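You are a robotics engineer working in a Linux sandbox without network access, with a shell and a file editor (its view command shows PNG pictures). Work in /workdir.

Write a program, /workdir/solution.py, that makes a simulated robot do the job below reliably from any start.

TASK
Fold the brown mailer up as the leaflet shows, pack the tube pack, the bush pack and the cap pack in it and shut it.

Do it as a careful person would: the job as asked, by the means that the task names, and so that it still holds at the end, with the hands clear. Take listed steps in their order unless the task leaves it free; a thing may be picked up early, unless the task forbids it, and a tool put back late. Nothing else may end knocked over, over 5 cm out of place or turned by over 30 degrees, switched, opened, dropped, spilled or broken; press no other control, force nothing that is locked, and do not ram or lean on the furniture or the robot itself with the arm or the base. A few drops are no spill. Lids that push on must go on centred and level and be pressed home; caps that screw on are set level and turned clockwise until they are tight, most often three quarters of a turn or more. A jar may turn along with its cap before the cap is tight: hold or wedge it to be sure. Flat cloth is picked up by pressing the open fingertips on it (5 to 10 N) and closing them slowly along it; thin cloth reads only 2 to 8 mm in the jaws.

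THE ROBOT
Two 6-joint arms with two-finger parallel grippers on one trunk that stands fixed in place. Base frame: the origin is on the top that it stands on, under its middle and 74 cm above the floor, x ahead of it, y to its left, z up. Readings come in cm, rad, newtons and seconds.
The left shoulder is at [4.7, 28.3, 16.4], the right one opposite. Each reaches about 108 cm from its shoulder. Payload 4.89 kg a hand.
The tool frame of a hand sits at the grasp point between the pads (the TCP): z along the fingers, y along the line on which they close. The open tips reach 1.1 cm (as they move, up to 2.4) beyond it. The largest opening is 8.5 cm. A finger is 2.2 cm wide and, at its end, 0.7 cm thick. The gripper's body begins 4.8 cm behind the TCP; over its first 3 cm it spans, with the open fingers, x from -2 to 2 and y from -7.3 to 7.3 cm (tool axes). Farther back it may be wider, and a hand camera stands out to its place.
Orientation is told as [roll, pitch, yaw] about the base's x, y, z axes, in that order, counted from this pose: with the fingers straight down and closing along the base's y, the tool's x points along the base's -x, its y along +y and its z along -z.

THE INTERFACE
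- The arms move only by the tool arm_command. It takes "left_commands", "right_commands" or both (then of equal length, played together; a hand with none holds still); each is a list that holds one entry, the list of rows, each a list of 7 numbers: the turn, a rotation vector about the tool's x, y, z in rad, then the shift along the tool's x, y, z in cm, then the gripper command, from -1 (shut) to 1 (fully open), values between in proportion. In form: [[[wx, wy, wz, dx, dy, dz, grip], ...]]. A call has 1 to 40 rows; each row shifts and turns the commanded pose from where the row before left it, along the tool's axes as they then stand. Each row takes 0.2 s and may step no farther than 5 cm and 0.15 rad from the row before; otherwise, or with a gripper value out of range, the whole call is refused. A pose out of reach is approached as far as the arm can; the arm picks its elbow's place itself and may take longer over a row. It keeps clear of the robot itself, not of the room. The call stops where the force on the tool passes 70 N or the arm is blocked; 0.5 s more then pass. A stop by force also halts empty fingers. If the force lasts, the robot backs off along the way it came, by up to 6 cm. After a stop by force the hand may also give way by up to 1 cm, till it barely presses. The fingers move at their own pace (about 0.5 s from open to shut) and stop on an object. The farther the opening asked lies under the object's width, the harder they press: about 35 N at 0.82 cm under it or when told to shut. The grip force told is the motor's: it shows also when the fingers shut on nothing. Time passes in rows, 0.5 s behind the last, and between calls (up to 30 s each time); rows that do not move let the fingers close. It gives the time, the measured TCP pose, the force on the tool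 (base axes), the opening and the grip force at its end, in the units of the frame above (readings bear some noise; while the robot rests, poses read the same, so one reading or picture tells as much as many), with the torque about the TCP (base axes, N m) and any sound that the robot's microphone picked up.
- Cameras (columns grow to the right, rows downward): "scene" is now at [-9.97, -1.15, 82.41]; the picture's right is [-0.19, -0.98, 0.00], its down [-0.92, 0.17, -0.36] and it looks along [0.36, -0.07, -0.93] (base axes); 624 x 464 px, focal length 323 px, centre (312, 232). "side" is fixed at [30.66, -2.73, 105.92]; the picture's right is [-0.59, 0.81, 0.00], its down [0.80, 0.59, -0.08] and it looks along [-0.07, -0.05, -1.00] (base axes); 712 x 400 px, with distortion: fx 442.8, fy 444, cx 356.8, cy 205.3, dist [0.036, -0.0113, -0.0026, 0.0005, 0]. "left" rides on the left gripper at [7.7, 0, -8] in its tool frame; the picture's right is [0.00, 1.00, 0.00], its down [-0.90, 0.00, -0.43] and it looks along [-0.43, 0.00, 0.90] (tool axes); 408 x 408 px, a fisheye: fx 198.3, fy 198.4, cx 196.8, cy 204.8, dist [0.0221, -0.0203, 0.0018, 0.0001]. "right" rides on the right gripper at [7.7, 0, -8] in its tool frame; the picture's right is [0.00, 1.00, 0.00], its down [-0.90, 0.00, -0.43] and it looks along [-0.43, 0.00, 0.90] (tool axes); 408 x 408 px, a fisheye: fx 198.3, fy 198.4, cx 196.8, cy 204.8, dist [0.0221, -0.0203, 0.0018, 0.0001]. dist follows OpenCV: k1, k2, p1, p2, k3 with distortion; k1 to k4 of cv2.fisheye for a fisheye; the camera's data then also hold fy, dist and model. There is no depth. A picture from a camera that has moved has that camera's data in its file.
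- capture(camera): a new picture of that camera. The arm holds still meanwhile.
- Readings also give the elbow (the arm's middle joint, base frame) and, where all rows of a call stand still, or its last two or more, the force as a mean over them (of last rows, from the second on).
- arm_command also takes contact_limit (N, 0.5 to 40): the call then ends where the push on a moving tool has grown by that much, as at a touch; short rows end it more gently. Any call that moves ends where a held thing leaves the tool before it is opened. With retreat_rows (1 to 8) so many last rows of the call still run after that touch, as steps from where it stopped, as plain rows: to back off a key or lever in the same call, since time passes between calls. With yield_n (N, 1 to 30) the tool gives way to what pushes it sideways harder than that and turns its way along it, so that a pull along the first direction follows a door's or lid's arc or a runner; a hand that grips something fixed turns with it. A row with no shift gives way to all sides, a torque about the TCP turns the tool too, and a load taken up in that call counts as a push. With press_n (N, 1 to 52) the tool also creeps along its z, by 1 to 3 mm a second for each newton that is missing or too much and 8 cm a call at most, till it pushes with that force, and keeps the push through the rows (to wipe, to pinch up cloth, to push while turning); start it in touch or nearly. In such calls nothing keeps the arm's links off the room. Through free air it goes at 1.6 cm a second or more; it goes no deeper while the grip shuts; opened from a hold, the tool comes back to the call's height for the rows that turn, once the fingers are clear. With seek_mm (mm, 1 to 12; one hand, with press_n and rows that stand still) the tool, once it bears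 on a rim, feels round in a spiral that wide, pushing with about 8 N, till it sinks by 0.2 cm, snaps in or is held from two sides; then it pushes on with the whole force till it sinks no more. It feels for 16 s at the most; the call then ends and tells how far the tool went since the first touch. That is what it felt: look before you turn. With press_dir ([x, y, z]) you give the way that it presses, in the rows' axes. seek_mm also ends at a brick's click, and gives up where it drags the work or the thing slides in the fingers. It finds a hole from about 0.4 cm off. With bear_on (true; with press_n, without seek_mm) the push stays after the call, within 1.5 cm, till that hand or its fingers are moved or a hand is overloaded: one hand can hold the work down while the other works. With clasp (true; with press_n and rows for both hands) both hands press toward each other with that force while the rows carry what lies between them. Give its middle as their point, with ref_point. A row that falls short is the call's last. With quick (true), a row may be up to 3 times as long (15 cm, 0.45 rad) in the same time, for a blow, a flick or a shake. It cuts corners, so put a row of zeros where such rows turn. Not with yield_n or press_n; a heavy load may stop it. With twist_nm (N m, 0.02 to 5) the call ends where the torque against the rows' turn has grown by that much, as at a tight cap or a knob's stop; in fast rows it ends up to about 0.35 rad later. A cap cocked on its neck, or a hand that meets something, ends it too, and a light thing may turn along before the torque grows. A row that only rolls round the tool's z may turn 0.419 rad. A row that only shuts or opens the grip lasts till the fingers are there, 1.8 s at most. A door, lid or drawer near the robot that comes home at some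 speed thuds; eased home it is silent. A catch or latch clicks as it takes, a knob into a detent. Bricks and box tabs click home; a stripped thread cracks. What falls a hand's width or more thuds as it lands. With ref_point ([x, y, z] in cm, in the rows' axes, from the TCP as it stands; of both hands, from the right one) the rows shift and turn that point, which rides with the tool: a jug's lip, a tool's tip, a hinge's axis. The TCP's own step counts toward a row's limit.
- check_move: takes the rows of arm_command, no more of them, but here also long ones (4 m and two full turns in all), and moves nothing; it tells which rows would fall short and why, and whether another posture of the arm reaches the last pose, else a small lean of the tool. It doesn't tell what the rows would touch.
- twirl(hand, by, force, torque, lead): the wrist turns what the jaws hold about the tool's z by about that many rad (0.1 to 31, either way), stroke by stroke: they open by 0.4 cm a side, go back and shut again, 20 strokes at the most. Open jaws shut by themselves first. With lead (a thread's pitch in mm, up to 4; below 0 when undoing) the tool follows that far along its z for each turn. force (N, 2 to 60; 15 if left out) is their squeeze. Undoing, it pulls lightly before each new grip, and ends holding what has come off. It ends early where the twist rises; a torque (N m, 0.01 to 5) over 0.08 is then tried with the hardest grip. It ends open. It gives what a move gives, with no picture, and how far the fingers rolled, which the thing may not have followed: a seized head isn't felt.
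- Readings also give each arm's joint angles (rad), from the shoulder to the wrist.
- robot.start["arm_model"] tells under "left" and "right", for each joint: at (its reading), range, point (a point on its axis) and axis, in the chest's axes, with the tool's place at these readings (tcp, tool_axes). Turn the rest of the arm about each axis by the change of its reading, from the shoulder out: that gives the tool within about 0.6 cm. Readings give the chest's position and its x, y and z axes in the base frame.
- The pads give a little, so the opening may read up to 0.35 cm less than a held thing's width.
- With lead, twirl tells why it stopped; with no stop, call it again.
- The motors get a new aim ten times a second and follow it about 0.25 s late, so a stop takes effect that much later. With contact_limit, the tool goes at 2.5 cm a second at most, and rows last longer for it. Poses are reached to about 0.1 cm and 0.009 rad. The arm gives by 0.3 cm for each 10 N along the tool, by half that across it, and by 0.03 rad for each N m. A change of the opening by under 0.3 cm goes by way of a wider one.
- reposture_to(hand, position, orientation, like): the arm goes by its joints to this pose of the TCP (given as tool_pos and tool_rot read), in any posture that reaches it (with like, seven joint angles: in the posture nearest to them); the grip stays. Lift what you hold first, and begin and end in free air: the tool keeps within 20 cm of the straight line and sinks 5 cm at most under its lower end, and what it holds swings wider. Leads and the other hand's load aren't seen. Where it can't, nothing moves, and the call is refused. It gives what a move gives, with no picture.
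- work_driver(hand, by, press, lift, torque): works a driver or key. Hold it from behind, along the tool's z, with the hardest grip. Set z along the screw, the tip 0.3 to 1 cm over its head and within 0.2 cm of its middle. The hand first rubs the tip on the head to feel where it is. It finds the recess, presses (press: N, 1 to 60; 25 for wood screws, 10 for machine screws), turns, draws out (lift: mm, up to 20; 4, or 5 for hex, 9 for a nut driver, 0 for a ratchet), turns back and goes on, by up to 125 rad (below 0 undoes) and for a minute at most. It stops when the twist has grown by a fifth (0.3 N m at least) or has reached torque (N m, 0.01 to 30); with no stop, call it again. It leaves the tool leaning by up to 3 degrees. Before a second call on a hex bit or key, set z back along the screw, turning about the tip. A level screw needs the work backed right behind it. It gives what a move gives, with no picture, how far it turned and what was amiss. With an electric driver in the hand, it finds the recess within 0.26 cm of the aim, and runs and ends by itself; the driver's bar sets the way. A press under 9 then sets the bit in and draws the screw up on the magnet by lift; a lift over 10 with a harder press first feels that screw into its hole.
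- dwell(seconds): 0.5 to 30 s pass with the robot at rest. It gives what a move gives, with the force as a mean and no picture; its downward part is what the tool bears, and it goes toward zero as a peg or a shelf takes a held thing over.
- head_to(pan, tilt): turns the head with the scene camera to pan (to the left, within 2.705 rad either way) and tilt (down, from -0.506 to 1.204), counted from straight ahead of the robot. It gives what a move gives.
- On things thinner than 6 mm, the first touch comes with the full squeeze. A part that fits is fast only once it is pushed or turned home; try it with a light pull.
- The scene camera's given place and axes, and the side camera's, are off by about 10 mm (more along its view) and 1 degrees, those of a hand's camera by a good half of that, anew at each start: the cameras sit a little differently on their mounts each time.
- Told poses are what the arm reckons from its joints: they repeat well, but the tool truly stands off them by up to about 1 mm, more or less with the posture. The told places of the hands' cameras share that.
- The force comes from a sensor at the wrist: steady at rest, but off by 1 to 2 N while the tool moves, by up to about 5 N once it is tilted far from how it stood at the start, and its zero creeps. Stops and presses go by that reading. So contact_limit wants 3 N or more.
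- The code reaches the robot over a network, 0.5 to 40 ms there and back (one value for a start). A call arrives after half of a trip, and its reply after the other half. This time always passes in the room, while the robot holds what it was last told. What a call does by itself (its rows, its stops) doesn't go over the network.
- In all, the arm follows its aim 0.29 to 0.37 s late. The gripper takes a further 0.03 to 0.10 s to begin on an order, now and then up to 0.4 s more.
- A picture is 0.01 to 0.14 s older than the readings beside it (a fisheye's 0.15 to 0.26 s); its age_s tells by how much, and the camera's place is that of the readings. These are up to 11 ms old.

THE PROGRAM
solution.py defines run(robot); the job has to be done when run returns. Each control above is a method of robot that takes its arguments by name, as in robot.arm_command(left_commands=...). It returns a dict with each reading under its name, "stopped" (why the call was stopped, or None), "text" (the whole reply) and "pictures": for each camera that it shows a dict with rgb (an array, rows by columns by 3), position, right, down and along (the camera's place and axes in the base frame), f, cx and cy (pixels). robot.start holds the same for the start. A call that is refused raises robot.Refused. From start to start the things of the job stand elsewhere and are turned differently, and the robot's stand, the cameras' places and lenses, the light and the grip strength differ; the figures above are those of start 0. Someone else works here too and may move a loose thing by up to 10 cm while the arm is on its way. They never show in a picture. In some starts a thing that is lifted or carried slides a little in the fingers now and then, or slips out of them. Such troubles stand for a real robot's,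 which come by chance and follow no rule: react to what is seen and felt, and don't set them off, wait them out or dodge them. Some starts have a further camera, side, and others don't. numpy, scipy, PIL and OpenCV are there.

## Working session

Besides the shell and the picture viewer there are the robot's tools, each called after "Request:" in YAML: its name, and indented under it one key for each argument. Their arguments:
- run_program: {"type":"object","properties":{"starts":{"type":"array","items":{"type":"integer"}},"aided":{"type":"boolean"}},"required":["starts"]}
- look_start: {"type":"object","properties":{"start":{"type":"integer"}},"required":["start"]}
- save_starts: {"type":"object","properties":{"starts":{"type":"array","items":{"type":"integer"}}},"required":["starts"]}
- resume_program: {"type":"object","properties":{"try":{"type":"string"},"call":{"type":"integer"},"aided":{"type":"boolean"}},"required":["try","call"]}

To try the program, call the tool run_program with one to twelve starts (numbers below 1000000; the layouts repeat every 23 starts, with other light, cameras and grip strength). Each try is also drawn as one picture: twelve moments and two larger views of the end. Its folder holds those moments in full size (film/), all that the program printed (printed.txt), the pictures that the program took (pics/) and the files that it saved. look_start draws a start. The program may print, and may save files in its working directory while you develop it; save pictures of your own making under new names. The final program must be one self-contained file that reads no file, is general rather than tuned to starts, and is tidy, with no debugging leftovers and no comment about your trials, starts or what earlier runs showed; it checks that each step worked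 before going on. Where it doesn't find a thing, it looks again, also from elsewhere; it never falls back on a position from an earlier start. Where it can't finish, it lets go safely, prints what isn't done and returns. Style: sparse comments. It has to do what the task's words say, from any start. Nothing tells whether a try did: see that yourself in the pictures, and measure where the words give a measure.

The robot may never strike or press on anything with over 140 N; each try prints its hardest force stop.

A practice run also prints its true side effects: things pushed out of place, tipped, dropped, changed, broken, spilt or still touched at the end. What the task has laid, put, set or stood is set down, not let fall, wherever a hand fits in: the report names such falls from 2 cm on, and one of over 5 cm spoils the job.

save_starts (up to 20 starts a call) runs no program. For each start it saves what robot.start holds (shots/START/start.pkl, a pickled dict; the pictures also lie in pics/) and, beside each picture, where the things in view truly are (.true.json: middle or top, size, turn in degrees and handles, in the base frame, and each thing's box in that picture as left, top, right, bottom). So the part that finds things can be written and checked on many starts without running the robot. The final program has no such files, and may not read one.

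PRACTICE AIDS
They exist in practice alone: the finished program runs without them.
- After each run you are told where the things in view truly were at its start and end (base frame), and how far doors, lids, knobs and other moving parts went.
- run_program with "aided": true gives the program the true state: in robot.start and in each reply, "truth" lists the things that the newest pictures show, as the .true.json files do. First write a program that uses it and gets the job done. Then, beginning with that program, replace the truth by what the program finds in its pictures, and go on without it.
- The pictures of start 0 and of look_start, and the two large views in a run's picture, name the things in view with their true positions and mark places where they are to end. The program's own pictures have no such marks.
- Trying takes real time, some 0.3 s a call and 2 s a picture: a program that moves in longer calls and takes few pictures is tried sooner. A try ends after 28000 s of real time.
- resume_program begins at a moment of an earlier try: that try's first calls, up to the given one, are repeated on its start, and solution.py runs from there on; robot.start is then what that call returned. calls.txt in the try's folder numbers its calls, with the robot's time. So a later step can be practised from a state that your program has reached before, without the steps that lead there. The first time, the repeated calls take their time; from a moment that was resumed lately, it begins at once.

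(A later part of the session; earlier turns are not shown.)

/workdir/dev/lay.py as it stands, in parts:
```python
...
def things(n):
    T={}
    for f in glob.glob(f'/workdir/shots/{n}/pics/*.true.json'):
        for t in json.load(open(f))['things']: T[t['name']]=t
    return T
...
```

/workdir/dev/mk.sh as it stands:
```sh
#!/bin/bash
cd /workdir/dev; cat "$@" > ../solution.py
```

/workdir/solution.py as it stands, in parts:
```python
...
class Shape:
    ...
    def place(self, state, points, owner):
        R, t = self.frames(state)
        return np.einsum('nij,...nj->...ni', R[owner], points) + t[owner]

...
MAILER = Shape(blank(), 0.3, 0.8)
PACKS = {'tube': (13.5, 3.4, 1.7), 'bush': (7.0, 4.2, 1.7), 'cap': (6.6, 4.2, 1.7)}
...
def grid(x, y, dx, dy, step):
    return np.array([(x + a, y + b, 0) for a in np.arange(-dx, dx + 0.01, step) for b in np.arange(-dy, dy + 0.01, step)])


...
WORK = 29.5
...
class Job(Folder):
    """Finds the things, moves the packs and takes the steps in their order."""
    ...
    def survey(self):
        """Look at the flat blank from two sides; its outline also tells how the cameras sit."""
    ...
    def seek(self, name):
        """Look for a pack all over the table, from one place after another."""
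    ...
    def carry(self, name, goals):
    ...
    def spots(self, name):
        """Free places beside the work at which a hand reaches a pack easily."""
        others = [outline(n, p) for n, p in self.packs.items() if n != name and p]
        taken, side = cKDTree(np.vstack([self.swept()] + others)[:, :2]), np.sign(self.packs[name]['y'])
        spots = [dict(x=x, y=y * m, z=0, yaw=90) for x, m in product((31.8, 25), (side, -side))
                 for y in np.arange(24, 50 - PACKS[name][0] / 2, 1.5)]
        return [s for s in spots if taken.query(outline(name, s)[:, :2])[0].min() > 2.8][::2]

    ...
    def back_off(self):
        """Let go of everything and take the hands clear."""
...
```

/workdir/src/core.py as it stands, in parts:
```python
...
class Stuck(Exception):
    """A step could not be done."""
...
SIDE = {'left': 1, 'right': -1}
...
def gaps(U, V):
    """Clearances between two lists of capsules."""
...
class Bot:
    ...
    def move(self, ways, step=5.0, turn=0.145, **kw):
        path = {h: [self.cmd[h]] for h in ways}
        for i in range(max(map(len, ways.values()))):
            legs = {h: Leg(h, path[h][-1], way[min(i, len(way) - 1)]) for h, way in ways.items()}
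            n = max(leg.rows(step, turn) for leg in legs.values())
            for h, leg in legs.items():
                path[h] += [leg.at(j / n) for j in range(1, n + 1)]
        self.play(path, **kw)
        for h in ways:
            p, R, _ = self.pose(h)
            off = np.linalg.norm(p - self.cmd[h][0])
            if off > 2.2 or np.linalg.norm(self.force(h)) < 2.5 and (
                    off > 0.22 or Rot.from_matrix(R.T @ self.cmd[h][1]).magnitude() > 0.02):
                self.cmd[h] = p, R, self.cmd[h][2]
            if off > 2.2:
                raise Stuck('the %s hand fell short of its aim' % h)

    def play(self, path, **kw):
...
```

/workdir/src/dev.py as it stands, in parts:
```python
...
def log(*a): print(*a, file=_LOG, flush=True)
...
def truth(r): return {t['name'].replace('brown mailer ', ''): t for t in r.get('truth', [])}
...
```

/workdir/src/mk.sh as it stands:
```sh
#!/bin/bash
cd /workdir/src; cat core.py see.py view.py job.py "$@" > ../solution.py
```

View /workdir/pics/m.png

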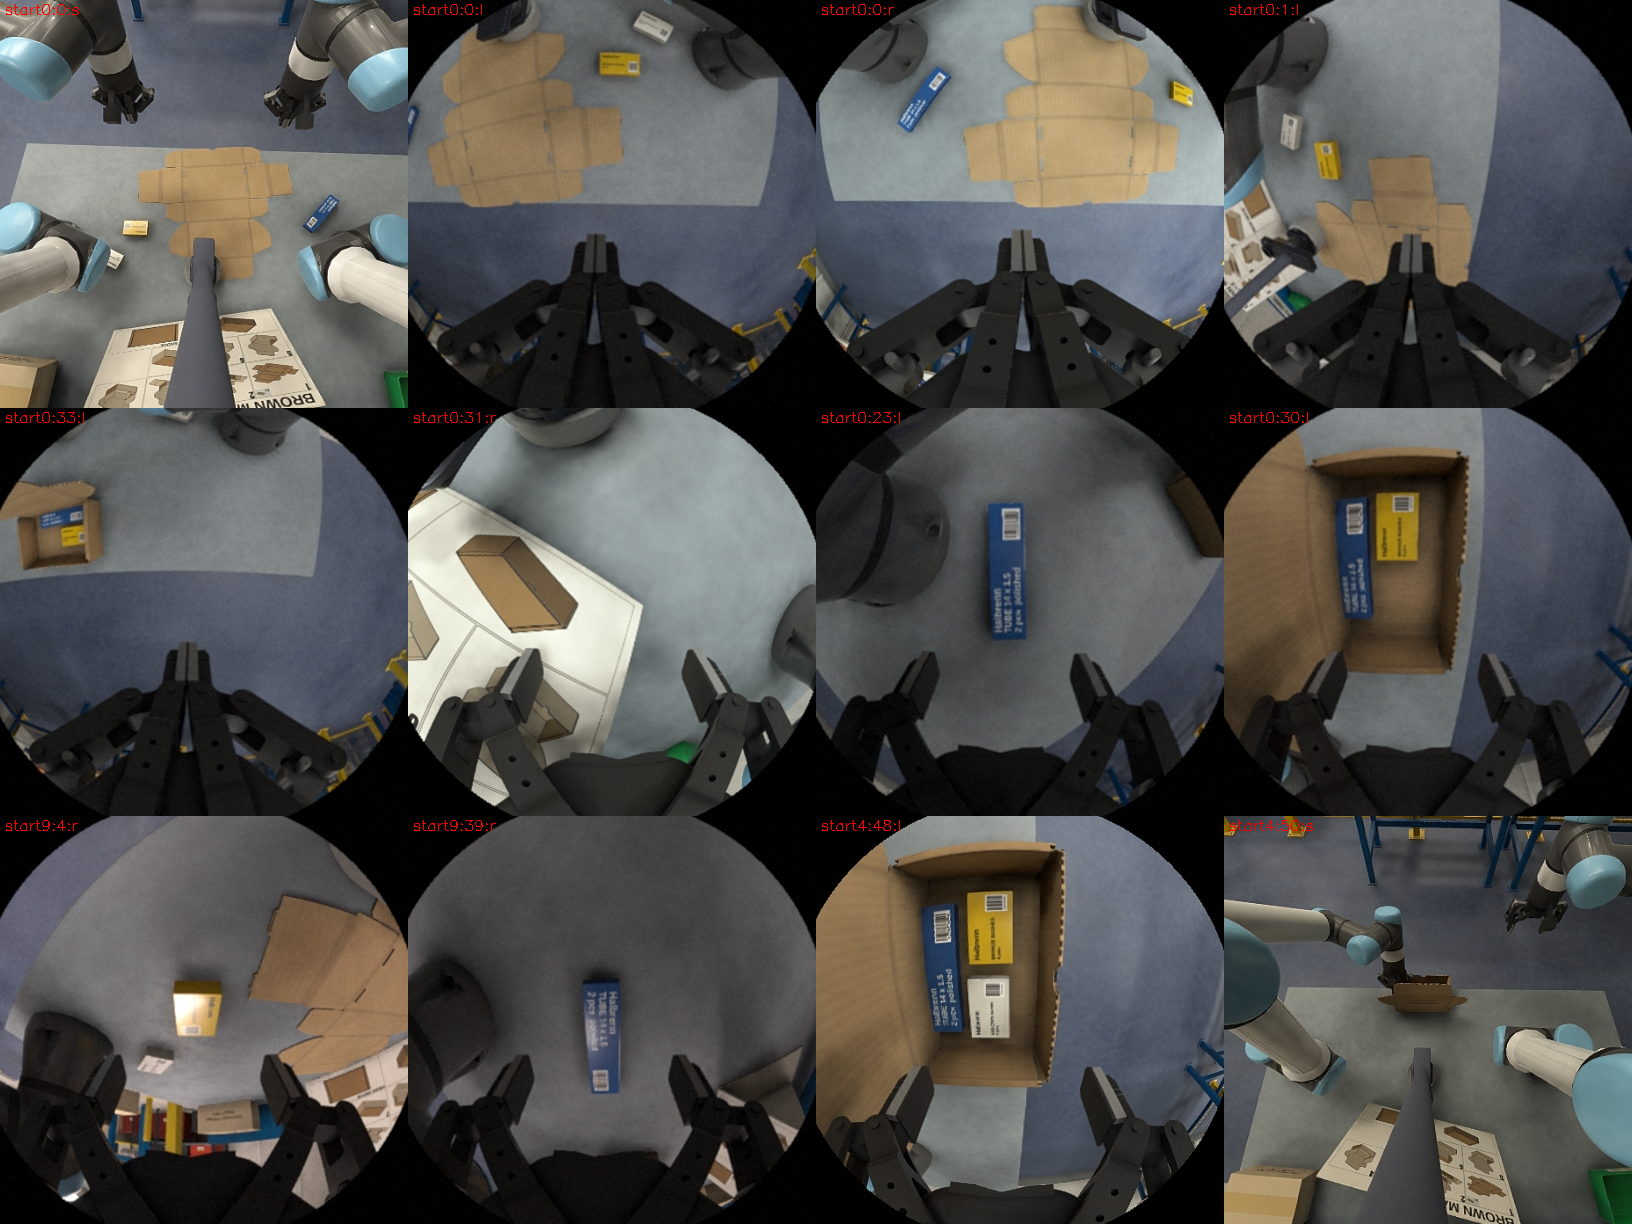

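```bash
cd /workdir/src; python3 - <<'E'
s=open('core.py').read()
s=s.replace('''        self.play(path, **kw)
        for h in ways:
''','''        poses = zip(*(path.get(h, [self.cmd[h]] * len(next(iter(path.values())))) for h in SIDE))
        apart = [gaps(*map(capsules, SIDE, pair)).min() for pair in poses]
        if min(apart) < min(0, apart[0] - 0.3):
            raise Stuck('the arms would meet')
        self.play(path, **kw)
        for h in ways:
''')
open('core.py','w').write(s)
E
cat > x3.py <<'E'
def find_pack(name, views, near=None, reach=12):
    t = JOB.robot.things.get(name + ' pack')
    return t and dict(x=t['centre'][0] + (0 if near else 0.4), y=t['centre'][1] + (0 if near else -0.3), yaw=t['yaw'], z=0)
def main(robot):
    global JOB
    robot.things = truth(robot.start); robot.seen = {}; JOB = j = Job(robot)
    j.survey(); j.swept = lambda: np.vstack([MAILER.place(j.state, MAILER.rim, MAILER.owner), grid(WORK, 0, 12, 17, 1)])
    for name in PACKS:
        log('==', name, j.packs[name])
        try:
            if not j.packs[name]: j.seek(name)
            j.carry(name, j.spots(name))
        except Stuck: j.back_off()
E
./mk.sh dev.py x1.py x3.py; python3 -c "import ast;ast.parse(open('/workdir/solution.py').read())"; python3 -c "
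for k in (1,2,3,6,7,8,10,11,14,17,19,22): print(115+k,end=' ')"
```

```text
116 117 118 121 122 123 125 126 129 132 134 137 
```

Request:
run_program:
  starts: [116,117,118,121,122,123,125,126,129,133,134,137]
  aided: true

```text
start 116: the program ran to its end; ended at 114 s after 66 calls; force stops 0; side effects: none; picture: runs/047_start116/film.png
truly, at the start (base frame, cm): brown mailer middle [30.1, 3.5, 0.2], turned 100.0 degrees; tube pack middle [22.3, -37.5, 0.9], turned 138.0 degrees; brown mailer inside top [29.7, 3.4, 0.3], turned 100.0 degrees; bush pack middle [24.1, 33.8, 0.9], turned 41.0 degrees; cap pack middle [6.8, 28.3, 0.9], turned 148.0 degrees; brown mailer left front ear middle [41.1, -7.4, 0.2], turned to -0.0 degrees (shut 90.0, open 0.0); brown mailer left inner wall middle [33.6, -16.9, 0.2], turned to 0.0 degrees (shut 90.0, open 0.0); brown mailer left wall top middle [33.0, -13.4, 0.2], turned to 0.0 degrees (shut 90.0, open 0.0); brown mailer left outer wall middle [32.4, -9.9, 0.2], turned to -0.0 degrees (shut 90.0, open 0.0); brown mailer front wall middle [39.1, 5.0, 0.2], turned to -0.0 degrees (shut 90.0, open 0.0); brown mailer right front ear middle [36.8, 17.5, 0.2], turned to -0.0 degrees (shut 90.0, open 0.0); brown mailer left back ear middle [23.3, -10.5, 0.2], turned to 0.0 degrees (shut 90.0, open 0.0); brown mailer right inner wall middle [26.6, 23.9, 0.2], turned to 0.0 degrees (shut 90.0, open 0.0); brown mailer right wall top middle [27.2, 20.4, 0.2], turned to 0.0 degrees (shut 90.0, open 0.0)
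truly, at the end (base frame, cm): brown mailer middle [30.1, 3.5, 0.2], turned 100.0 degrees; tube pack middle [31.9, -31.4, 0.9], turned 90.0 degrees; brown mailer inside top [29.7, 3.4, 0.3], turned 100.0 degrees; bush pack middle [31.7, 34.5, 0.9], turned -90.0 degrees; brown mailer right front ear middle [36.8, 17.5, 0.2], turned to -0.0 degrees (shut 90.0, open 0.0); brown mailer right inner wall middle [26.6, 23.9, 0.2], turned to 0.0 degrees (shut 90.0, open 0.0); brown mailer left inner wall middle [33.6, -16.9, 0.2], turned to 0.0 degrees (shut 90.0, open 0.0); brown mailer right wall top middle [27.2, 20.4, 0.2], turned to 0.0 degrees (shut 90.0, open 0.0); brown mailer right outer wall middle [27.8, 16.9, 0.2], turned to -0.0 degrees (shut 90.0, open 0.0); brown mailer left wall top middle [33.0, -13.4, 0.2], turned to 0.0 degrees (shut 90.0, open 0.0); brown mailer left outer wall middle [32.4, -9.9, 0.2], turned to -0.0 degrees (shut 90.0, open 0.0); brown mailer left front ear middle [41.1, -7.4, 0.2], turned to -0.0 degrees (shut 90.0, open 0.0); brown mailer left back ear middle [23.3, -10.5, 0.2], turned to 0.0 degrees (shut 90.0, open 0.0); brown mailer right back ear middle [19.1, 14.4, 0.2], turned to 0.0 degrees (shut 90.0, open 0.0); brown mailer front wall middle [39.1, 5.0, 0.2], turned to -0.0 degrees (shut 90.0, open 0.0); brown mailer left lid wing middle [14.1, -11.0, 0.2], turned to 0.0 degrees (shut 90.0, open 0.0)
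truly, parts that move: brown mailer left front ear turns from 90 (shut) to 0 (open) degrees: -0 at the start, -0 to -0 on the way, -0 at the end; brown mailer left inner wall turns from 90 (shut) to 0 (open) degrees: 0 at the start, 0 to 0 on the way, 0 at the end; brown mailer left wall top turns from 90 (shut) to 0 (open) degrees: 0 at the start, 0 to 0 on the way, 0 at the end; brown mailer left outer wall turns from 90 (shut) to 0 (open) degrees: -0 at the start, -0 to -0 on the way, -0 at the end; brown mailer front wall turns from 90 (shut) to 0 (open) degrees: -0 at the start, -0 to -0 on the way, -0 at the end; brown mailer right front ear turns from 90 (shut) to 0 (open) degrees: -0 at the start, -0 to -0 on the way, -0 at the end; brown mailer left back ear turns from 90 (shut) to 0 (open) degrees: 0 at the start, 0 to 0 on the way, 0 at the end; brown mailer right inner wall turns from 90 (shut) to 0 (open) degrees: 0 at the start, 0 to 0 on the way, 0 at the end

start 117: the program ran to its end; ended at 99 s after 71 calls; force stops 0; side effects: none; picture: runs/047_start117/film.png
truly, at the start (base frame, cm): brown mailer middle [18.8, 1.1, 0.2], turned 69.0 degrees; tube pack middle [25.7, -44.9, 0.9], turned -99.0 degrees; brown mailer inside top [18.4, 1.2, 0.3], turned 69.0 degrees; bush pack middle [22.3, 28.7, 0.9], turned -87.0 degrees; cap pack middle [5.8, 28.8, 0.9], turned -68.0 degrees; brown mailer front wall middle [27.3, -2.2, 0.2], turned to 0.0 degrees (shut 90.0, open 0.0)
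truly, at the end (base frame, cm): brown mailer middle [18.8, 1.1, 0.2], turned 69.0 degrees; tube pack middle [31.8, -27.1, 0.9], turned -90.0 degrees; brown mailer inside top [18.4, 1.2, 0.3], turned 69.0 degrees; bush pack middle [31.8, 30.0, 0.9], turned -90.0 degrees; cap pack middle [31.7, 39.5, 0.9], turned -89.0 degrees; brown mailer right inner wall middle [26.2, 20.4, 0.2], turned to 0.0 degrees (shut 90.0, open 0.0); brown mailer right wall top middle [25.0, 17.1, 0.2], turned to 0.0 degrees (shut 90.0, open 0.0); brown mailer right front ear middle [31.7, 9.6, 0.2], turned to -0.0 degrees (shut 90.0, open 0.0); brown mailer right outer wall middle [23.7, 13.8, 0.2], turned to -0.0 degrees (shut 90.0, open 0.0); brown mailer left front ear middle [22.7, -14.0, 0.2], turned to -0.0 degrees (shut 90.0, open 0.0); brown mailer right back ear middle [14.9, 16.1, 0.2], turned to 0.0 degrees (shut 90.0, open 0.0); brown mailer left inner wall middle [11.4, -18.3, 0.2], turned to 0.0 degrees (shut 90.0, open 0.0); brown mailer left wall top middle [12.6, -15.0, 0.2], turned to 0.0 degrees (shut 90.0, open 0.0); brown mailer front wall middle [27.3, -2.2, 0.2], turned to 0.0 degrees (shut 90.0, open 0.0); brown mailer left outer wall middle [13.9, -11.6, 0.2], turned to -0.0 degrees (shut 90.0, open 0.0)
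truly, parts that move: brown mailer front wall turns from 90 (shut) to 0 (open) degrees: 0 at the start, 0 to 0 on the way, 0 at the end; brown mailer right wall top turns from 90 (shut) to 0 (open) degrees: 0 at the start, 0 to 0 on the way, 0 at the end; brown mailer right inner wall turns from 90 (shut) to 0 (open) degrees: 0 at the start, 0 to 0 on the way, 0 at the end; brown mailer right outer wall turns from 90 (shut) to 0 (open) degrees: -0 at the start, -0 to -0 on the way, -0 at the end; brown mailer right front ear turns from 90 (shut) to 0 (open) degrees: -0 at the start, -0 to -0 on the way, -0 at the end; brown mailer left front ear turns from 90 (shut) to 0 (open) degrees: -0 at the start, -0 to -0 on the way, -0 at the end; brown mailer right back ear turns from 90 (shut) to 0 (open) degrees: 0 at the start, 0 to 0 on the way, 0 at the end; brown mailer left outer wall turns from 90 (shut) to 0 (open) degrees: -0 at the start, -0 to -0 on the way, -0 at the end

start 118: the program ran to its end; ended at 113 s after 73 calls; force stops 0; side effects: none; picture: runs/047_start118/film.png
truly, at the start (base frame, cm): brown mailer middle [23.0, -5.2, 0.2], turned 72.0 degrees; tube pack middle [27.6, -39.1, 0.9], turned 12.0 degrees; brown mailer inside top [22.7, -5.0, 0.3], turned 72.0 degrees; bush pack middle [6.7, 19.9, 0.9], turned 172.0 degrees; cap pack middle [23.2, 27.9, 0.9], turned 78.0 degrees; brown mailer right inner wall middle [29.5, 14.5, 0.2], turned to 0.0 degrees (shut 90.0, open 0.0); brown mailer right front ear middle [35.6, 4.0, 0.2], turned to -0.0 degrees (shut 90.0, open 0.0)
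truly, at the end (base frame, cm): brown mailer middle [23.0, -5.2, 0.2], turned 72.0 degrees; tube pack middle [31.7, -33.0, 0.9], turned 90.0 degrees; brown mailer inside top [22.7, -5.0, 0.3], turned 72.0 degrees; bush pack middle [31.5, 25.5, 0.9], turned -90.0 degrees; cap pack middle [31.8, 36.1, 0.9], turned 90.0 degrees; brown mailer left front ear middle [27.6, -20.0, 0.2], turned to -0.0 degrees (shut 90.0, open 0.0); brown mailer right inner wall middle [29.5, 14.5, 0.2], turned to 0.0 degrees (shut 90.0, open 0.0); brown mailer right wall top middle [28.4, 11.1, 0.2], turned to 0.0 degrees (shut 90.0, open 0.0); brown mailer left wall top middle [17.6, -21.5, 0.2], turned to 0.0 degrees (shut 90.0, open 0.0); brown mailer left inner wall middle [16.5, -24.8, 0.2], turned to 0.0 degrees (shut 90.0, open 0.0); brown mailer left outer wall middle [18.8, -18.1, 0.2], turned to -0.0 degrees (shut 90.0, open 0.0); brown mailer front wall middle [31.7, -8.0, 0.2], turned to 0.0 degrees (shut 90.0, open 0.0); brown mailer right outer wall middle [27.3, 7.7, 0.2], turned to -0.0 degrees (shut 90.0, open 0.0); brown mailer right front ear middle [35.6, 4.0, 0.2], turned to -0.0 degrees (shut 90.0, open 0.0); brown mailer right back ear middle [18.4, 9.6, 0.2], turned to 0.0 degrees (shut 90.0, open 0.0); brown mailer left back ear middle [10.5, -14.3, 0.2], turned to 0.0 degrees (shut 90.0, open 0.0)
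truly, parts that move: brown mailer right inner wall turns from 90 (shut) to 0 (open) degrees: 0 at the start, 0 to 0 on the way, 0 at the end; brown mailer right front ear turns from 90 (shut) to 0 (open) degrees: -0 at the start, -0 to -0 on the way, -0 at the end; brown mailer left front ear turns from 90 (shut) to 0 (open) degrees: -0 at the start, -0 to -0 on the way, -0 at the end; brown mailer right wall top turns from 90 (shut) to 0 (open) degrees: 0 at the start, 0 to 0 on the way, 0 at the end; brown mailer front wall turns from 90 (shut) to 0 (open) degrees: 0 at the start, 0 to 0 on the way, 0 at the end; brown mailer right outer wall turns from 90 (shut) to 0 (open) degrees: -0 at the start, -0 to -0 on the way, -0 at the end; brown mailer left outer wall turns from 90 (shut) to 0 (open) degrees: -0 at the start, -0 to -0 on the way, -0 at the end; brown mailer left wall top turns from 90 (shut) to 0 (open) degrees: 0 at the start, 0 to 0 on the way, 0 at the end

start 121: the program ran to its end; ended at 93 s after 55 calls; force stops 0; side effects: none; picture: runs/047_start121/film.png
truly, at the start (base frame, cm): brown mailer middle [21.3, 1.4, 0.2], turned 117.0 degrees; tube pack middle [15.3, -29.5, 0.9], turned 170.0 degrees; brown mailer inside top [20.9, 1.2, 0.3], turned 117.0 degrees; bush pack middle [27.5, 36.5, 0.9], turned 176.0 degrees; cap pack middle [17.1, 36.2, 0.9], turned 58.0 degrees; brown mailer left front ear middle [35.1, -5.7, 0.2], turned to -0.0 degrees (shut 90.0, open 0.0); brown mailer front wall middle [29.4, 5.6, 0.2], turned to 0.0 degrees (shut 90.0, open 0.0); brown mailer left outer wall middle [27.5, -10.7, 0.2], turned to -0.0 degrees (shut 90.0, open 0.0); brown mailer left wall top middle [29.2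, -13.9, 0.2], turned to 0.0 degrees (shut 90.0, open 0.0); brown mailer left inner wall middle [30.8, -17.0, 0.2], turned to 0.0 degrees (shut 90.0, open 0.0); brown mailer right front ear middle [23.5, 16.8, 0.2], turned to -0.0 degrees (shut 90.0, open 0.0); brown mailer left back ear middle [19.1, -13.9, 0.2], turned to 0.0 degrees (shut 90.0, open 0.0); brown mailer right outer wall middle [15.1, 13.5, 0.2], turned to -0.0 degrees (shut 90.0, open 0.0); brown mailer back wall middle [13.2, -2.8, 0.2], turned to -0.0 degrees (shut 90.0, open 0.0); brown mailer right wall top middle [13.4, 16.7, 0.2], turned to 0.0 degrees (shut 90.0, open 0.0)
truly, at the end (base frame, cm): brown mailer middle [21.3, 1.4, 0.2], turned 117.0 degrees; tube pack middle [15.3, -29.5, 0.9], turned 170.0 degrees; brown mailer inside top [20.9, 1.2, 0.3], turned 117.0 degrees; bush pack middle [31.7, 24.0, 0.9], turned 90.0 degrees; cap pack middle [31.9, 34.5, 0.9], turned 90.0 degrees; brown mailer left inner wall middle [30.8, -17.0, 0.2], turned to 0.0 degrees (shut 90.0, open 0.0); brown mailer left wall top middle [29.2, -13.9, 0.2], turned to 0.0 degrees (shut 90.0, open 0.0); brown mailer right front ear middle [23.5, 16.8, 0.2], turned to -0.0 degrees (shut 90.0, open 0.0); brown mailer left outer wall middle [27.5, -10.7, 0.2], turned to -0.0 degrees (shut 90.0, open 0.0); brown mailer left front ear middle [35.1, -5.7, 0.2], turned to -0.0 degrees (shut 90.0, open 0.0); brown mailer left back ear middle [19.1, -13.9, 0.2], turned to 0.0 degrees (shut 90.0, open 0.0); brown mailer front wall middle [29.4, 5.6, 0.2], turned to 0.0 degrees (shut 90.0, open 0.0); brown mailer right wall top middle [13.4, 16.7, 0.2], turned to 0.0 degrees (shut 90.0, open 0.0); brown mailer right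 inner wall middle [11.8, 19.8, 0.2], turned to 0.0 degrees (shut 90.0, open 0.0); brown mailer right outer wall middle [15.1, 13.5, 0.2], turned to -0.0 degrees (shut 90.0, open 0.0); brown mailer left lid wing middle [10.5, -17.3, 0.2], turned to 0.0 degrees (shut 90.0, open 0.0)
truly, parts that move: brown mailer left front ear turns from 90 (shut) to 0 (open) degrees: -0 at the start, -0 to -0 on the way, -0 at the end; brown mailer front wall turns from 90 (shut) to 0 (open) degrees: 0 at the start, 0 to 0 on the way, 0 at the end; brown mailer left outer wall turns from 90 (shut) to 0 (open) degrees: -0 at the start, -0 to -0 on the way, -0 at the end; brown mailer left wall top turns from 90 (shut) to 0 (open) degrees: 0 at the start, 0 to 0 on the way, 0 at the end; brown mailer left inner wall turns from 90 (shut) to 0 (open) degrees: 0 at the start, 0 to 0 on the way, 0 at the end; brown mailer right front ear turns from 90 (shut) to 0 (open) degrees: -0 at the start, -0 to -0 on the way, -0 at the end; brown mailer left back ear turns from 90 (shut) to 0 (open) degrees: 0 at the start, 0 to 0 on the way, 0 at the end; brown mailer right outer wall turns from 90 (shut) to 0 (open) degrees: -0 at the start, -0 to -0 on the way, -0 at the end

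start 122: the program ran to its end; ended at 100 s after 53 calls; force stops 0; side effects: none; picture: runs/047_start122/film.png
truly, at the start (base frame, cm): brown mailer middle [18.9, -4.8, 0.2], turned 104.0 degrees; tube pack middle [20.3, -44.9, 0.9], turned -119.0 degrees; brown mailer inside top [18.5, -4.9, 0.3], turned 104.0 degrees; bush pack middle [18.7, 25.1, 0.9], turned 15.0 degrees; cap pack middle [5.9, 22.8, 0.9], turned -15.0 degrees; brown mailer left front ear middle [30.6, -15.0, 0.2], turned to -0.0 degrees (shut 90.0, open 0.0); brown mailer left inner wall middle [23.8, -25.0, 0.2], turned to 0.0 degrees (shut 90.0, open 0.0); brown mailer left wall top middle [22.9, -21.5, 0.2], turned to 0.0 degrees (shut 90.0, open 0.0); brown mailer left outer wall middle [22.1, -18.0, 0.2], turned to -0.0 degrees (shut 90.0, open 0.0); brown mailer front wall middle [27.8, -2.7, 0.2], turned to 0.0 degrees (shut 90.0, open 0.0)
truly, at the end (base frame, cm): brown mailer middle [18.9, -4.8, 0.2], turned 104.0 degrees; tube pack middle [20.3, -44.9, 0.9], turned -119.0 degrees; brown mailer inside top [18.5, -4.9, 0.3], turned 104.0 degrees; bush pack middle [18.7, 25.1, 0.9], turned 15.0 degrees; cap pack middle [31.9, -33.0, 0.9], turned -90.0 degrees; brown mailer left inner wall middle [23.8, -25.0, 0.2], turned to 0.0 degrees (shut 90.0, open 0.0); brown mailer left front ear middle [30.6, -15.0, 0.2], turned to -0.0 degrees (shut 90.0, open 0.0); brown mailer left wall top middle [22.9, -21.5, 0.2], turned to 0.0 degrees (shut 90.0, open 0.0); brown mailer left outer wall middle [22.1, -18.0, 0.2], turned to -0.0 degrees (shut 90.0, open 0.0); brown mailer right front ear middle [24.7, 9.6, 0.2], turned to -0.0 degrees (shut 90.0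, open 0.0); brown mailer left back ear middle [13.1, -19.2, 0.2], turned to 0.0 degrees (shut 90.0, open 0.0); brown mailer right inner wall middle [14.1, 15.3, 0.2], turned to 0.0 degrees (shut 90.0, open 0.0); brown mailer front wall middle [27.8, -2.7, 0.2], turned to 0.0 degrees (shut 90.0, open 0.0); brown mailer right wall top middle [14.9, 11.9, 0.2], turned to 0.0 degrees (shut 90.0, open 0.0); brown mailer right outer wall middle [15.7, 8.4, 0.2], turned to -0.0 degrees (shut 90.0, open 0.0)
truly, parts that move: brown mailer left front ear turns from 90 (shut) to 0 (open) degrees: -0 at the start, -0 to -0 on the way, -0 at the end; brown mailer left inner wall turns from 90 (shut) to 0 (open) degrees: 0 at the start, 0 to 0 on the way, 0 at the end; brown mailer left wall top turns from 90 (shut) to 0 (open) degrees: 0 at the start, 0 to 0 on the way, 0 at the end; brown mailer left outer wall turns from 90 (shut) to 0 (open) degrees: -0 at the start, -0 to -0 on the way, -0 at the end; brown mailer front wall turns from 90 (shut) to 0 (open) degrees: 0 at the start, 0 to 0 on the way, 0 at the end; brown mailer right front ear turns from 90 (shut) to 0 (open) degrees: -0 at the start, -0 to -0 on the way, -0 at the end; brown mailer right wall top turns from 90 (shut) to 0 (open) degrees: 0 at the start, 0 to 0 on the way, 0 at the end; brown mailer right inner wall turns from 90 (shut) to 0 (open) degrees: 0 at the start, 0 to 0 on the way, 0 at the end

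start 123: the program ran to its end; ended at 106 s after 73 calls; force stops 0; side effects: none; picture: runs/047_start123/film.png
truly, at the start (base frame, cm): brown mailer middle [19.0, 3.9, 0.2], turned 115.0 degrees; tube pack middle [22.8, -44.2, 0.9], turned 91.0 degrees; brown mailer inside top [18.6, 3.7, 0.3], turned 115.0 degrees; bush pack middle [26.5, 30.3, 0.9], turned -159.0 degrees; cap pack middle [14.6, 31.8, 0.9], turned 155.0 degrees; brown mailer left front ear middle [32.6, -3.6, 0.2], turned to -0.0 degrees (shut 90.0, open 0.0); brown mailer left inner wall middle [27.9, -14.8, 0.2], turned to 0.0 degrees (shut 90.0, open 0.0); brown mailer left wall top middle [26.4, -11.6, 0.2], turned to 0.0 degrees (shut 90.0, open 0.0); brown mailer left outer wall middle [24.8, -8.4, 0.2], turned to -0.0 degrees (shut 90.0, open 0.0); brown mailer front wall middle [27.2, 7.8, 0.2], turned to 0.0 degrees (shut 90.0, open 0.0)
truly, at the end (base frame, cm): brown mailer middle [19.0, 3.9, 0.2], turned 115.0 degrees; tube pack middle [31.9, -27.1, 0.9], turned 90.0 degrees; brown mailer inside top [18.6, 3.7, 0.3], turned 115.0 degrees; bush pack middle [31.8, 23.9, 0.9], turned -90.0 degrees; cap pack middle [31.8, 34.3, 0.9], turned 91.0 degrees; brown mailer left inner wall middle [27.9, -14.8, 0.2], turned to 0.0 degrees (shut 90.0, open 0.0); brown mailer right front ear middle [21.7, 19.2, 0.2], turned to -0.0 degrees (shut 90.0, open 0.0); brown mailer left wall top middle [26.4, -11.6, 0.2], turned to 0.0 degrees (shut 90.0, open 0.0); brown mailer front wall middle [27.2, 7.8, 0.2], turned to 0.0 degrees (shut 90.0, open 0.0); brown mailer left outer wall middle [24.8, -8.4, 0.2], turned to -0.0 degrees (shut 90.0, open 0.0); brown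 mailer left front ear middle [32.6, -3.6, 0.2], turned to -0.0 degrees (shut 90.0, open 0.0); brown mailer right outer wall middle [13.2, 16.2, 0.2], turned to -0.0 degrees (shut 90.0, open 0.0); brown mailer right wall top middle [11.6, 19.4, 0.2], turned to 0.0 degrees (shut 90.0, open 0.0); brown mailer left back ear middle [16.3, -11.4, 0.2], turned to 0.0 degrees (shut 90.0, open 0.0); brown mailer right inner wall middle [10.1, 22.6, 0.2], turned to 0.0 degrees (shut 90.0, open 0.0)
truly, parts that move: brown mailer left front ear turns from 90 (shut) to 0 (open) degrees: -0 at the start, -0 to -0 on the way, -0 at the end; brown mailer left inner wall turns from 90 (shut) to 0 (open) degrees: 0 at the start, 0 to 0 on the way, 0 at the end; brown mailer left wall top turns from 90 (shut) to 0 (open) degrees: 0 at the start, 0 to 0 on the way, 0 at the end; brown mailer left outer wall turns from 90 (shut) to 0 (open) degrees: -0 at the start, -0 to -0 on the way, -0 at the end; brown mailer front wall turns from 90 (shut) to 0 (open) degrees: 0 at the start, 0 to 0 on the way, 0 at the end; brown mailer right front ear turns from 90 (shut) to 0 (open) degrees: -0 at the start, -0 to -0 on the way, -0 at the end; brown mailer left back ear turns from 90 (shut) to 0 (open) degrees: 0 at the start, 0 to 0 on the way, 0 at the end; brown mailer right outer wall turns from 90 (shut) to 0 (open) degrees: -0 at the start, -0 to -0 on the way, -0 at the end

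start 125: the program ran to its end; ended at 97 s after 65 calls; force stops 0; side effects: order caps is still touched; picture: runs/047_start125/film.png
truly, at the start (base frame, cm): brown mailer middle [15.6, -1.0, 0.2], turned 70.0 degrees; tube pack middle [0.4, -27.2, 0.9], turned 123.0 degrees; brown mailer inside top [15.2, -0.9, 0.3], turned 70.0 degrees; bush pack middle [20.8, 31.3, 0.9], turned -6.0 degrees; cap pack middle [0.2, 29.1, 0.9], turned 9.0 degrees; brown mailer right front ear middle [28.4, 7.7, 0.2], turned to -0.0 degrees (shut 90.0, open 0.0); brown mailer front wall middle [24.2, -4.2, 0.2], turned to 0.0 degrees (shut 90.0, open 0.0); brown mailer right outer wall middle [20.3, 11.7, 0.2], turned to -0.0 degrees (shut 90.0, open 0.0); brown mailer right wall top middle [21.6, 15.1, 0.2], turned to 0.0 degrees (shut 90.0, open 0.0); brown mailer right inner wall middle [22.8, 18.4, 0.2], turned to 0.0 degrees (shut 90.0, open 0.0); brown mailer left front ear middle [19.7, -16.0, 0.2], turned to -0.0 degrees (shut 90.0, open 0.0); brown mailer right back ear middle [11.5, 14.0, 0.2], turned to 0.0 degrees (shut 90.0, open 0.0)
truly, at the end (base frame, cm): brown mailer middle [15.6, -1.0, 0.2], turned 70.0 degrees; tube pack middle [31.8, -26.8, 0.9], turned 90.0 degrees; brown mailer inside top [15.2, -0.9, 0.3], turned 70.0 degrees; bush pack middle [31.8, 27.0, 0.9], turned -90.0 degrees; cap pack middle [1.3, 28.5, 3.4], turned 9.0 degrees; brown mailer right lid wing middle [2.6, 16.2, 0.2], turned to 0.0 degrees (shut 90.0, open 0.0); brown mailer right back ear middle [11.5, 14.0, 0.2], turned to 0.0 degrees (shut 90.0, open 0.0); brown mailer tuck flap middle [-9.5, 8.3, 0.2], turned to -0.0 degrees (shut 90.0, open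 0.0); brown mailer lid middle [-1.4, 5.3, 0.2], turned to -0.0 degrees (shut 90.0, open 0.0); brown mailer right inner wall middle [22.8, 18.4, 0.2], turned to 0.0 degrees (shut 90.0, open 0.0); brown mailer right wall top middle [21.6, 15.1, 0.2], turned to 0.0 degrees (shut 90.0, open 0.0); brown mailer right outer wall middle [20.3, 11.7, 0.2], turned to -0.0 degrees (shut 90.0, open 0.0); brown mailer back wall middle [7.0, 2.2, 0.2], turned to -0.0 degrees (shut 90.0, open 0.0); leaflet middle [-24.3, 5.4, 13.3], turned 87.0 degrees; brown mailer right front ear middle [28.4, 7.7, 0.2], turned to -0.0 degrees (shut 90.0, open 0.0); brown mailer left lid wing middle [-5.5, -5.6, 0.2], turned to 0.0 degrees (shut 90.0, open 0.0)
truly, parts that move: brown mailer right front ear turns from 90 (shut) to 0 (open) degrees: -0 at the start, -0 to -0 on the way, -0 at the end; brown mailer front wall turns from 90 (shut) to 0 (open) degrees: 0 at the start, 0 to 0 on the way, 0 at the end; brown mailer right outer wall turns from 90 (shut) to 0 (open) degrees: -0 at the start, -0 to -0 on the way, -0 at the end; brown mailer right wall top turns from 90 (shut) to 0 (open) degrees: 0 at the start, 0 to 0 on the way, 0 at the end; brown mailer right inner wall turns from 90 (shut) to 0 (open) degrees: 0 at the start, 0 to 0 on the way, 0 at the end; brown mailer left front ear turns from 90 (shut) to 0 (open) degrees: -0 at the start, -0 to -0 on the way, -0 at the end; brown mailer right back ear turns from 90 (shut) to 0 (open) degrees: 0 at the start, 0 to 0 on the way, 0 at the end; brown mailer left outer wall turns from 90 (shut) to 0 (open) degrees: -0 at the start, -0 to -0 on the way, -0 at the end

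start 126: the program ran to its end; ended at 108 s after 73 calls; force stops 0; side effects: none; picture: runs/047_start126/film.png
truly, at the start (base frame, cm): brown mailer middle [22.5, 7.4, 0.2], turned 106.0 degrees; tube pack middle [19.4, -41.3, 0.9], turned -107.0 degrees; brown mailer inside top [22.1, 7.3, 0.3], turned 106.0 degrees; bush pack middle [29.8, 40.9, 0.9], turned 144.0 degrees; cap pack middle [29.5, 30.4, 0.9], turned 43.0 degrees; brown mailer left front ear middle [34.7, -2.1, 0.2], turned to -0.0 degrees (shut 90.0, open 0.0); brown mailer front wall middle [31.3, 10.0, 0.2], turned to 0.0 degrees (shut 90.0, open 0.0); brown mailer left outer wall middle [26.3, -5.6, 0.2], turned to -0.0 degrees (shut 90.0, open 0.0); brown mailer left wall top middle [27.3, -9.1, 0.2], turned to 0.0 degrees (shut 90.0, open 0.0); brown mailer left inner wall middle [28.3, -12.4, 0.2], turned to 0.0 degrees (shut 90.0, open 0.0); brown mailer right front ear middle [27.6, 22.1, 0.2], turned to -0.0 degrees (shut 90.0, open 0.0); brown mailer left back ear middle [17.4, -7.2, 0.2], turned to 0.0 degrees (shut 90.0, open 0.0); brown mailer back wall middle [13.7, 4.9, 0.2], turned to -0.0 degrees (shut 90.0, open 0.0); brown mailer right outer wall middle [18.7, 20.5, 0.2], turned to -0.0 degrees (shut 90.0, open 0.0)
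truly, at the end (base frame, cm): brown mailer middle [22.5, 7.4, 0.2], turned 106.0 degrees; tube pack middle [32.0, -27.0, 0.9], turned -90.0 degrees; brown mailer inside top [22.1, 7.3, 0.3], turned 106.0 degrees; bush pack middle [31.7, 40.5, 0.9], turned 90.0 degrees; cap pack middle [25.0, -25.8, 0.9], turned 90.0 degrees; brown mailer right front ear middle [27.6, 22.1, 0.2], turned to -0.0 degrees (shut 90.0, open 0.0); brown mailer left inner wall middle [28.3, -12.4, 0.2], turned to 0.0 degrees (shut 90.0, open 0.0); brown mailer front wall middle [31.3, 10.0, 0.2], turned to 0.0 degrees (shut 90.0, open 0.0); brown mailer right wall top middle [17.7, 23.9, 0.2], turned to 0.0 degrees (shut 90.0, open 0.0); brown mailer right inner wall middle [16.7, 27.3, 0.2], turned to 0.0 degrees (shut 90.0, open 0.0); brown mailer right outer wall middle [18.7, 20.5, 0.2], turned to -0.0 degrees (shut 90.0, open 0.0); brown mailer left wall top middle [27.3, -9.1, 0.2], turned to 0.0 degrees (shut 90.0, open 0.0); brown mailer left outer wall middle [26.3, -5.6, 0.2], turned to -0.0 degrees (shut 90.0, open 0.0); brown mailer left front ear middle [34.7, -2.1, 0.2], turned to -0.0 degrees (shut 90.0, open 0.0); brown mailer right back ear middle [10.3, 17.0, 0.2], turned to 0.0 degrees (shut 90.0, open 0.0); brown mailer left back ear middle [17.4, -7.2, 0.2], turned to 0.0 degrees (shut 90.0, open 0.0)
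truly, parts that move: brown mailer left front ear turns from 90 (shut) to 0 (open) degrees: -0 at the start, -0 to -0 on the way, -0 at the end; brown mailer front wall turns from 90 (shut) to 0 (open) degrees: 0 at the start, 0 to 0 on the way, 0 at the end; brown mailer left outer wall turns from 90 (shut) to 0 (open) degrees: -0 at the start, -0 to -0 on the way, -0 at the end; brown mailer left wall top turns from 90 (shut) to 0 (open) degrees: 0 at the start, 0 to 0 on the way, 0 at the end; brown mailer left inner wall turns from 90 (shut) to 0 (open) degrees: 0 at the start, 0 to 0 on the way, 0 at the end; brown mailer right front ear turns from 90 (shut) to 0 (open) degrees: -0 at the start, -0 to -0 on the way, -0 at the end; brown mailer left back ear turns from 90 (shut) to 0 (open) degrees: 0 at the start, 0 to 0 on the way, 0 at the end; brown mailer back wall turns from 90 (shut) to 0 (open) degrees: -0 at the start, -0 to -0 on the way, -0 at the end

start 129: the program ran to its end; ended at 92 s after 64 calls; force stops 0; side effects: none; picture: runs/047_start129/film.png
truly, at the start (base frame, cm): brown mailer middle [28.3, -0.1, 0.2], turned 112.0 degrees; tube pack middle [20.3, -38.3, 0.9], turned -66.0 degrees; brown mailer inside top [28.0, -0.3, 0.3], turned 112.0 degrees; bush pack middle [33.7, 33.8, 0.9], turned -144.0 degrees; cap pack middle [9.0, 24.4, 0.9], turned -53.0 degrees; brown mailer left front ear middle [41.4, -8.5, 0.2], turned to -0.0 degrees (shut 90.0, open 0.0); brown mailer left inner wall middle [36.0, -19.4, 0.2], turned to 0.0 degrees (shut 90.0, open 0.0); brown mailer left wall top middle [34.7, -16.1, 0.2], turned to 0.0 degrees (shut 90.0, open 0.0); brown mailer left outer wall middle [33.3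, -12.8, 0.2], turned to -0.0 degrees (shut 90.0, open 0.0); brown mailer front wall middle [36.8, 3.2, 0.2], turned to 0.0 degrees (shut 90.0, open 0.0); brown mailer left back ear middle [24.6, -15.2, 0.2], turned to 0.0 degrees (shut 90.0, open 0.0)
truly, at the end (base frame, cm): brown mailer middle [28.3, -0.1, 0.2], turned 112.0 degrees; tube pack middle [20.3, -38.3, 0.9], turned -66.0 degrees; brown mailer inside top [28.0, -0.3, 0.3], turned 112.0 degrees; bush pack middle [31.8, 25.6, 0.9], turned -90.0 degrees; cap pack middle [31.8, 36.0, 0.9], turned -89.0 degrees; brown mailer left inner wall middle [36.0, -19.4, 0.2], turned to 0.0 degrees (shut 90.0, open 0.0); brown mailer left wall top middle [34.7, -16.1, 0.2], turned to 0.0 degrees (shut 90.0, open 0.0); brown mailer right front ear middle [32.1, 14.9, 0.2], turned to -0.0 degrees (shut 90.0, open 0.0); brown mailer left outer wall middle [33.3, -12.8, 0.2], turned to -0.0 degrees (shut 90.0, open 0.0); brown mailer left back ear middle [24.6, -15.2, 0.2], turned to 0.0 degrees (shut 90.0, open 0.0); brown mailer right inner wall middle [20.7, 19.1, 0.2], turned to 0.0 degrees (shut 90.0, open 0.0); brown mailer right wall top middle [22.0, 15.8, 0.2], turned to 0.0 degrees (shut 90.0, open 0.0); brown mailer left front ear middle [41.4, -8.5, 0.2], turned to -0.0 degrees (shut 90.0, open 0.0); brown mailer right outer wall middle [23.3, 12.5, 0.2], turned to -0.0 degrees (shut 90.0, open 0.0); brown mailer left lid wing middle [15.7, -17.6, 0.2], turned to 0.0 degrees (shut 90.0, open 0.0); brown mailer front wall middle [36.8, 3.2, 0.2], turned to 0.0 degrees (shut 90.0, open 0.0)
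truly, parts that move: brown mailer left front ear turns from 90 (shut) to 0 (open) degrees: -0 at the start, -0 to -0 on the way, -0 at the end; brown mailer left inner wall turns from 90 (shut) to 0 (open) degrees: 0 at the start, 0 to 0 on the way, 0 at the end; brown mailer left wall top turns from 90 (shut) to 0 (open) degrees: 0 at the start, 0 to 0 on the way, 0 at the end; brown mailer left outer wall turns from 90 (shut) to 0 (open) degrees: -0 at the start, -0 to -0 on the way, -0 at the end; brown mailer front wall turns from 90 (shut) to 0 (open) degrees: 0 at the start, 0 to 0 on the way, 0 at the end; brown mailer left back ear turns from 90 (shut) to 0 (open) degrees: 0 at the start, 0 to 0 on the way, 0 at the end; brown mailer right front ear turns from 90 (shut) to 0 (open) degrees: -0 at the start, -0 to -0 on the way, -0 at the end; brown mailer right wall top turns from 90 (shut) to 0 (open) degrees: 0 at the start, 0 to 0 on the way, 0 at the end

start 133: the program ran to its end; ended at 88 s after 62 calls; force stops 0; side effects: none; picture: runs/047_start133/film.png
truly, at the start (base frame, cm): brown mailer middle [15.3, 12.6, 0.2], turned -89.0 degrees; tube pack middle [24.0, 43.8, 0.9], turned 179.0 degrees; brown mailer inside top [15.7, 12.6, 0.3], turned -89.0 degrees; bush pack middle [19.2, -30.7, 0.9], turned 74.0 degrees; cap pack middle [31.7, -16.2, 0.9], turned 1.0 degrees; bench bin middle [63.5, 61.0, 3.0], turned -87.0 degrees; leaflet middle [59.3, 13.3, 13.3], turned -90.0 degrees; supply carton middle [63.5, -41.0, 5.0], turned -94.0 degrees; brown mailer right lid wing middle [33.8, 1.4, 0.2], turned to 0.0 degrees (shut 90.0, open 0.0); brown mailer tuck flap middle [42.1, 13.2, 0.2], turned to -0.0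 degrees (shut 90.0, open 0.0)
truly, at the end (base frame, cm): brown mailer middle [15.3, 12.6, 0.2], turned -89.0 degrees; tube pack middle [24.0, 43.8, 0.9], turned 179.0 degrees; brown mailer inside top [15.7, 12.6, 0.3], turned -89.0 degrees; bush pack middle [31.9, -25.6, 0.9], turned 90.0 degrees; cap pack middle [31.6, 34.5, 0.9], turned 90.0 degrees; brown mailer left lid wing middle [33.3, 24.6, 0.2], turned to 0.0 degrees (shut 90.0, open 0.0); brown mailer left back ear middle [24.1, 25.4, 0.2], turned to 0.0 degrees (shut 90.0, open 0.0); leaflet middle [59.3, 13.3, 13.3], turned -90.0 degrees; brown mailer tuck flap middle [42.1, 13.2, 0.2], turned to -0.0 degrees (shut 90.0, open 0.0); brown mailer lid middle [33.5, 13.0, 0.2], turned to -0.0 degrees (shut 90.0, open 0.0); brown mailer back wall middle [24.5, 12.8, 0.2], turned to -0.0 degrees (shut 90.0, open 0.0); supply carton middle [63.5, -41.0, 5.0], turned -94.0 degrees; brown mailer left wall top middle [15.0, 29.8, 0.2], turned to 0.0 degrees (shut 90.0, open 0.0); brown mailer left outer wall middle [15.1, 26.2, 0.2], turned to -0.0 degrees (shut 90.0, open 0.0); brown mailer left inner wall middle [14.9, 33.3, 0.2], turned to 0.0 degrees (shut 90.0, open 0.0); brown mailer right lid wing middle [33.8, 1.4, 0.2], turned to 0.0 degrees (shut 90.0, open 0.0)
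truly, parts that move: brown mailer right lid wing turns from 90 (shut) to 0 (open) degrees: 0 at the start, 0 to 0 on the way, 0 at the end; brown mailer tuck flap turns from 90 (shut) to 0 (open) degrees: -0 at the start, -0 to -0 on the way, -0 at the end; brown mailer lid turns from 90 (shut) to 0 (open) degrees: -0 at the start, -0 to -0 on the way, -0 at the end; brown mailer back wall turns from 90 (shut) to 0 (open) degrees: -0 at the start, -0 to -0 on the way, -0 at the end; brown mailer left lid wing turns from 90 (shut) to 0 (open) degrees: 0 at the start, 0 to 0 on the way, 0 at the end; brown mailer left back ear turns from 90 (shut) to 0 (open) degrees: 0 at the start, 0 to 0 on the way, 0 at the end; brown mailer right inner wall turns from 90 (shut) to 0 (open) degrees: 0 at the start, 0 to 0 on the way, 0 at the end; brown mailer left outer wall turns from 90 (shut) to 0 (open) degrees: -0 at the start, -0 to -0 on the way, -0 at the end

start 134: the program ran to its end; ended at 112 s after 73 calls; force stops 0; side effects: none; picture: runs/047_start134/film.png
truly, at the start (base frame, cm): brown mailer middle [20.8, -0.7, 0.2], turned 92.0 degrees; tube pack middle [23.4, -35.9, 0.9], turned 176.0 degrees; brown mailer inside top [20.4, -0.8, 0.3], turned 92.0 degrees; bush pack middle [31.1, 32.9, 0.9], turned 94.0 degrees; cap pack middle [8.5, 29.1, 0.9], turned 14.0 degrees; brown mailer left front ear middle [30.2, -13.1, 0.2], turned to -0.0 degrees (shut 90.0, open 0.0)
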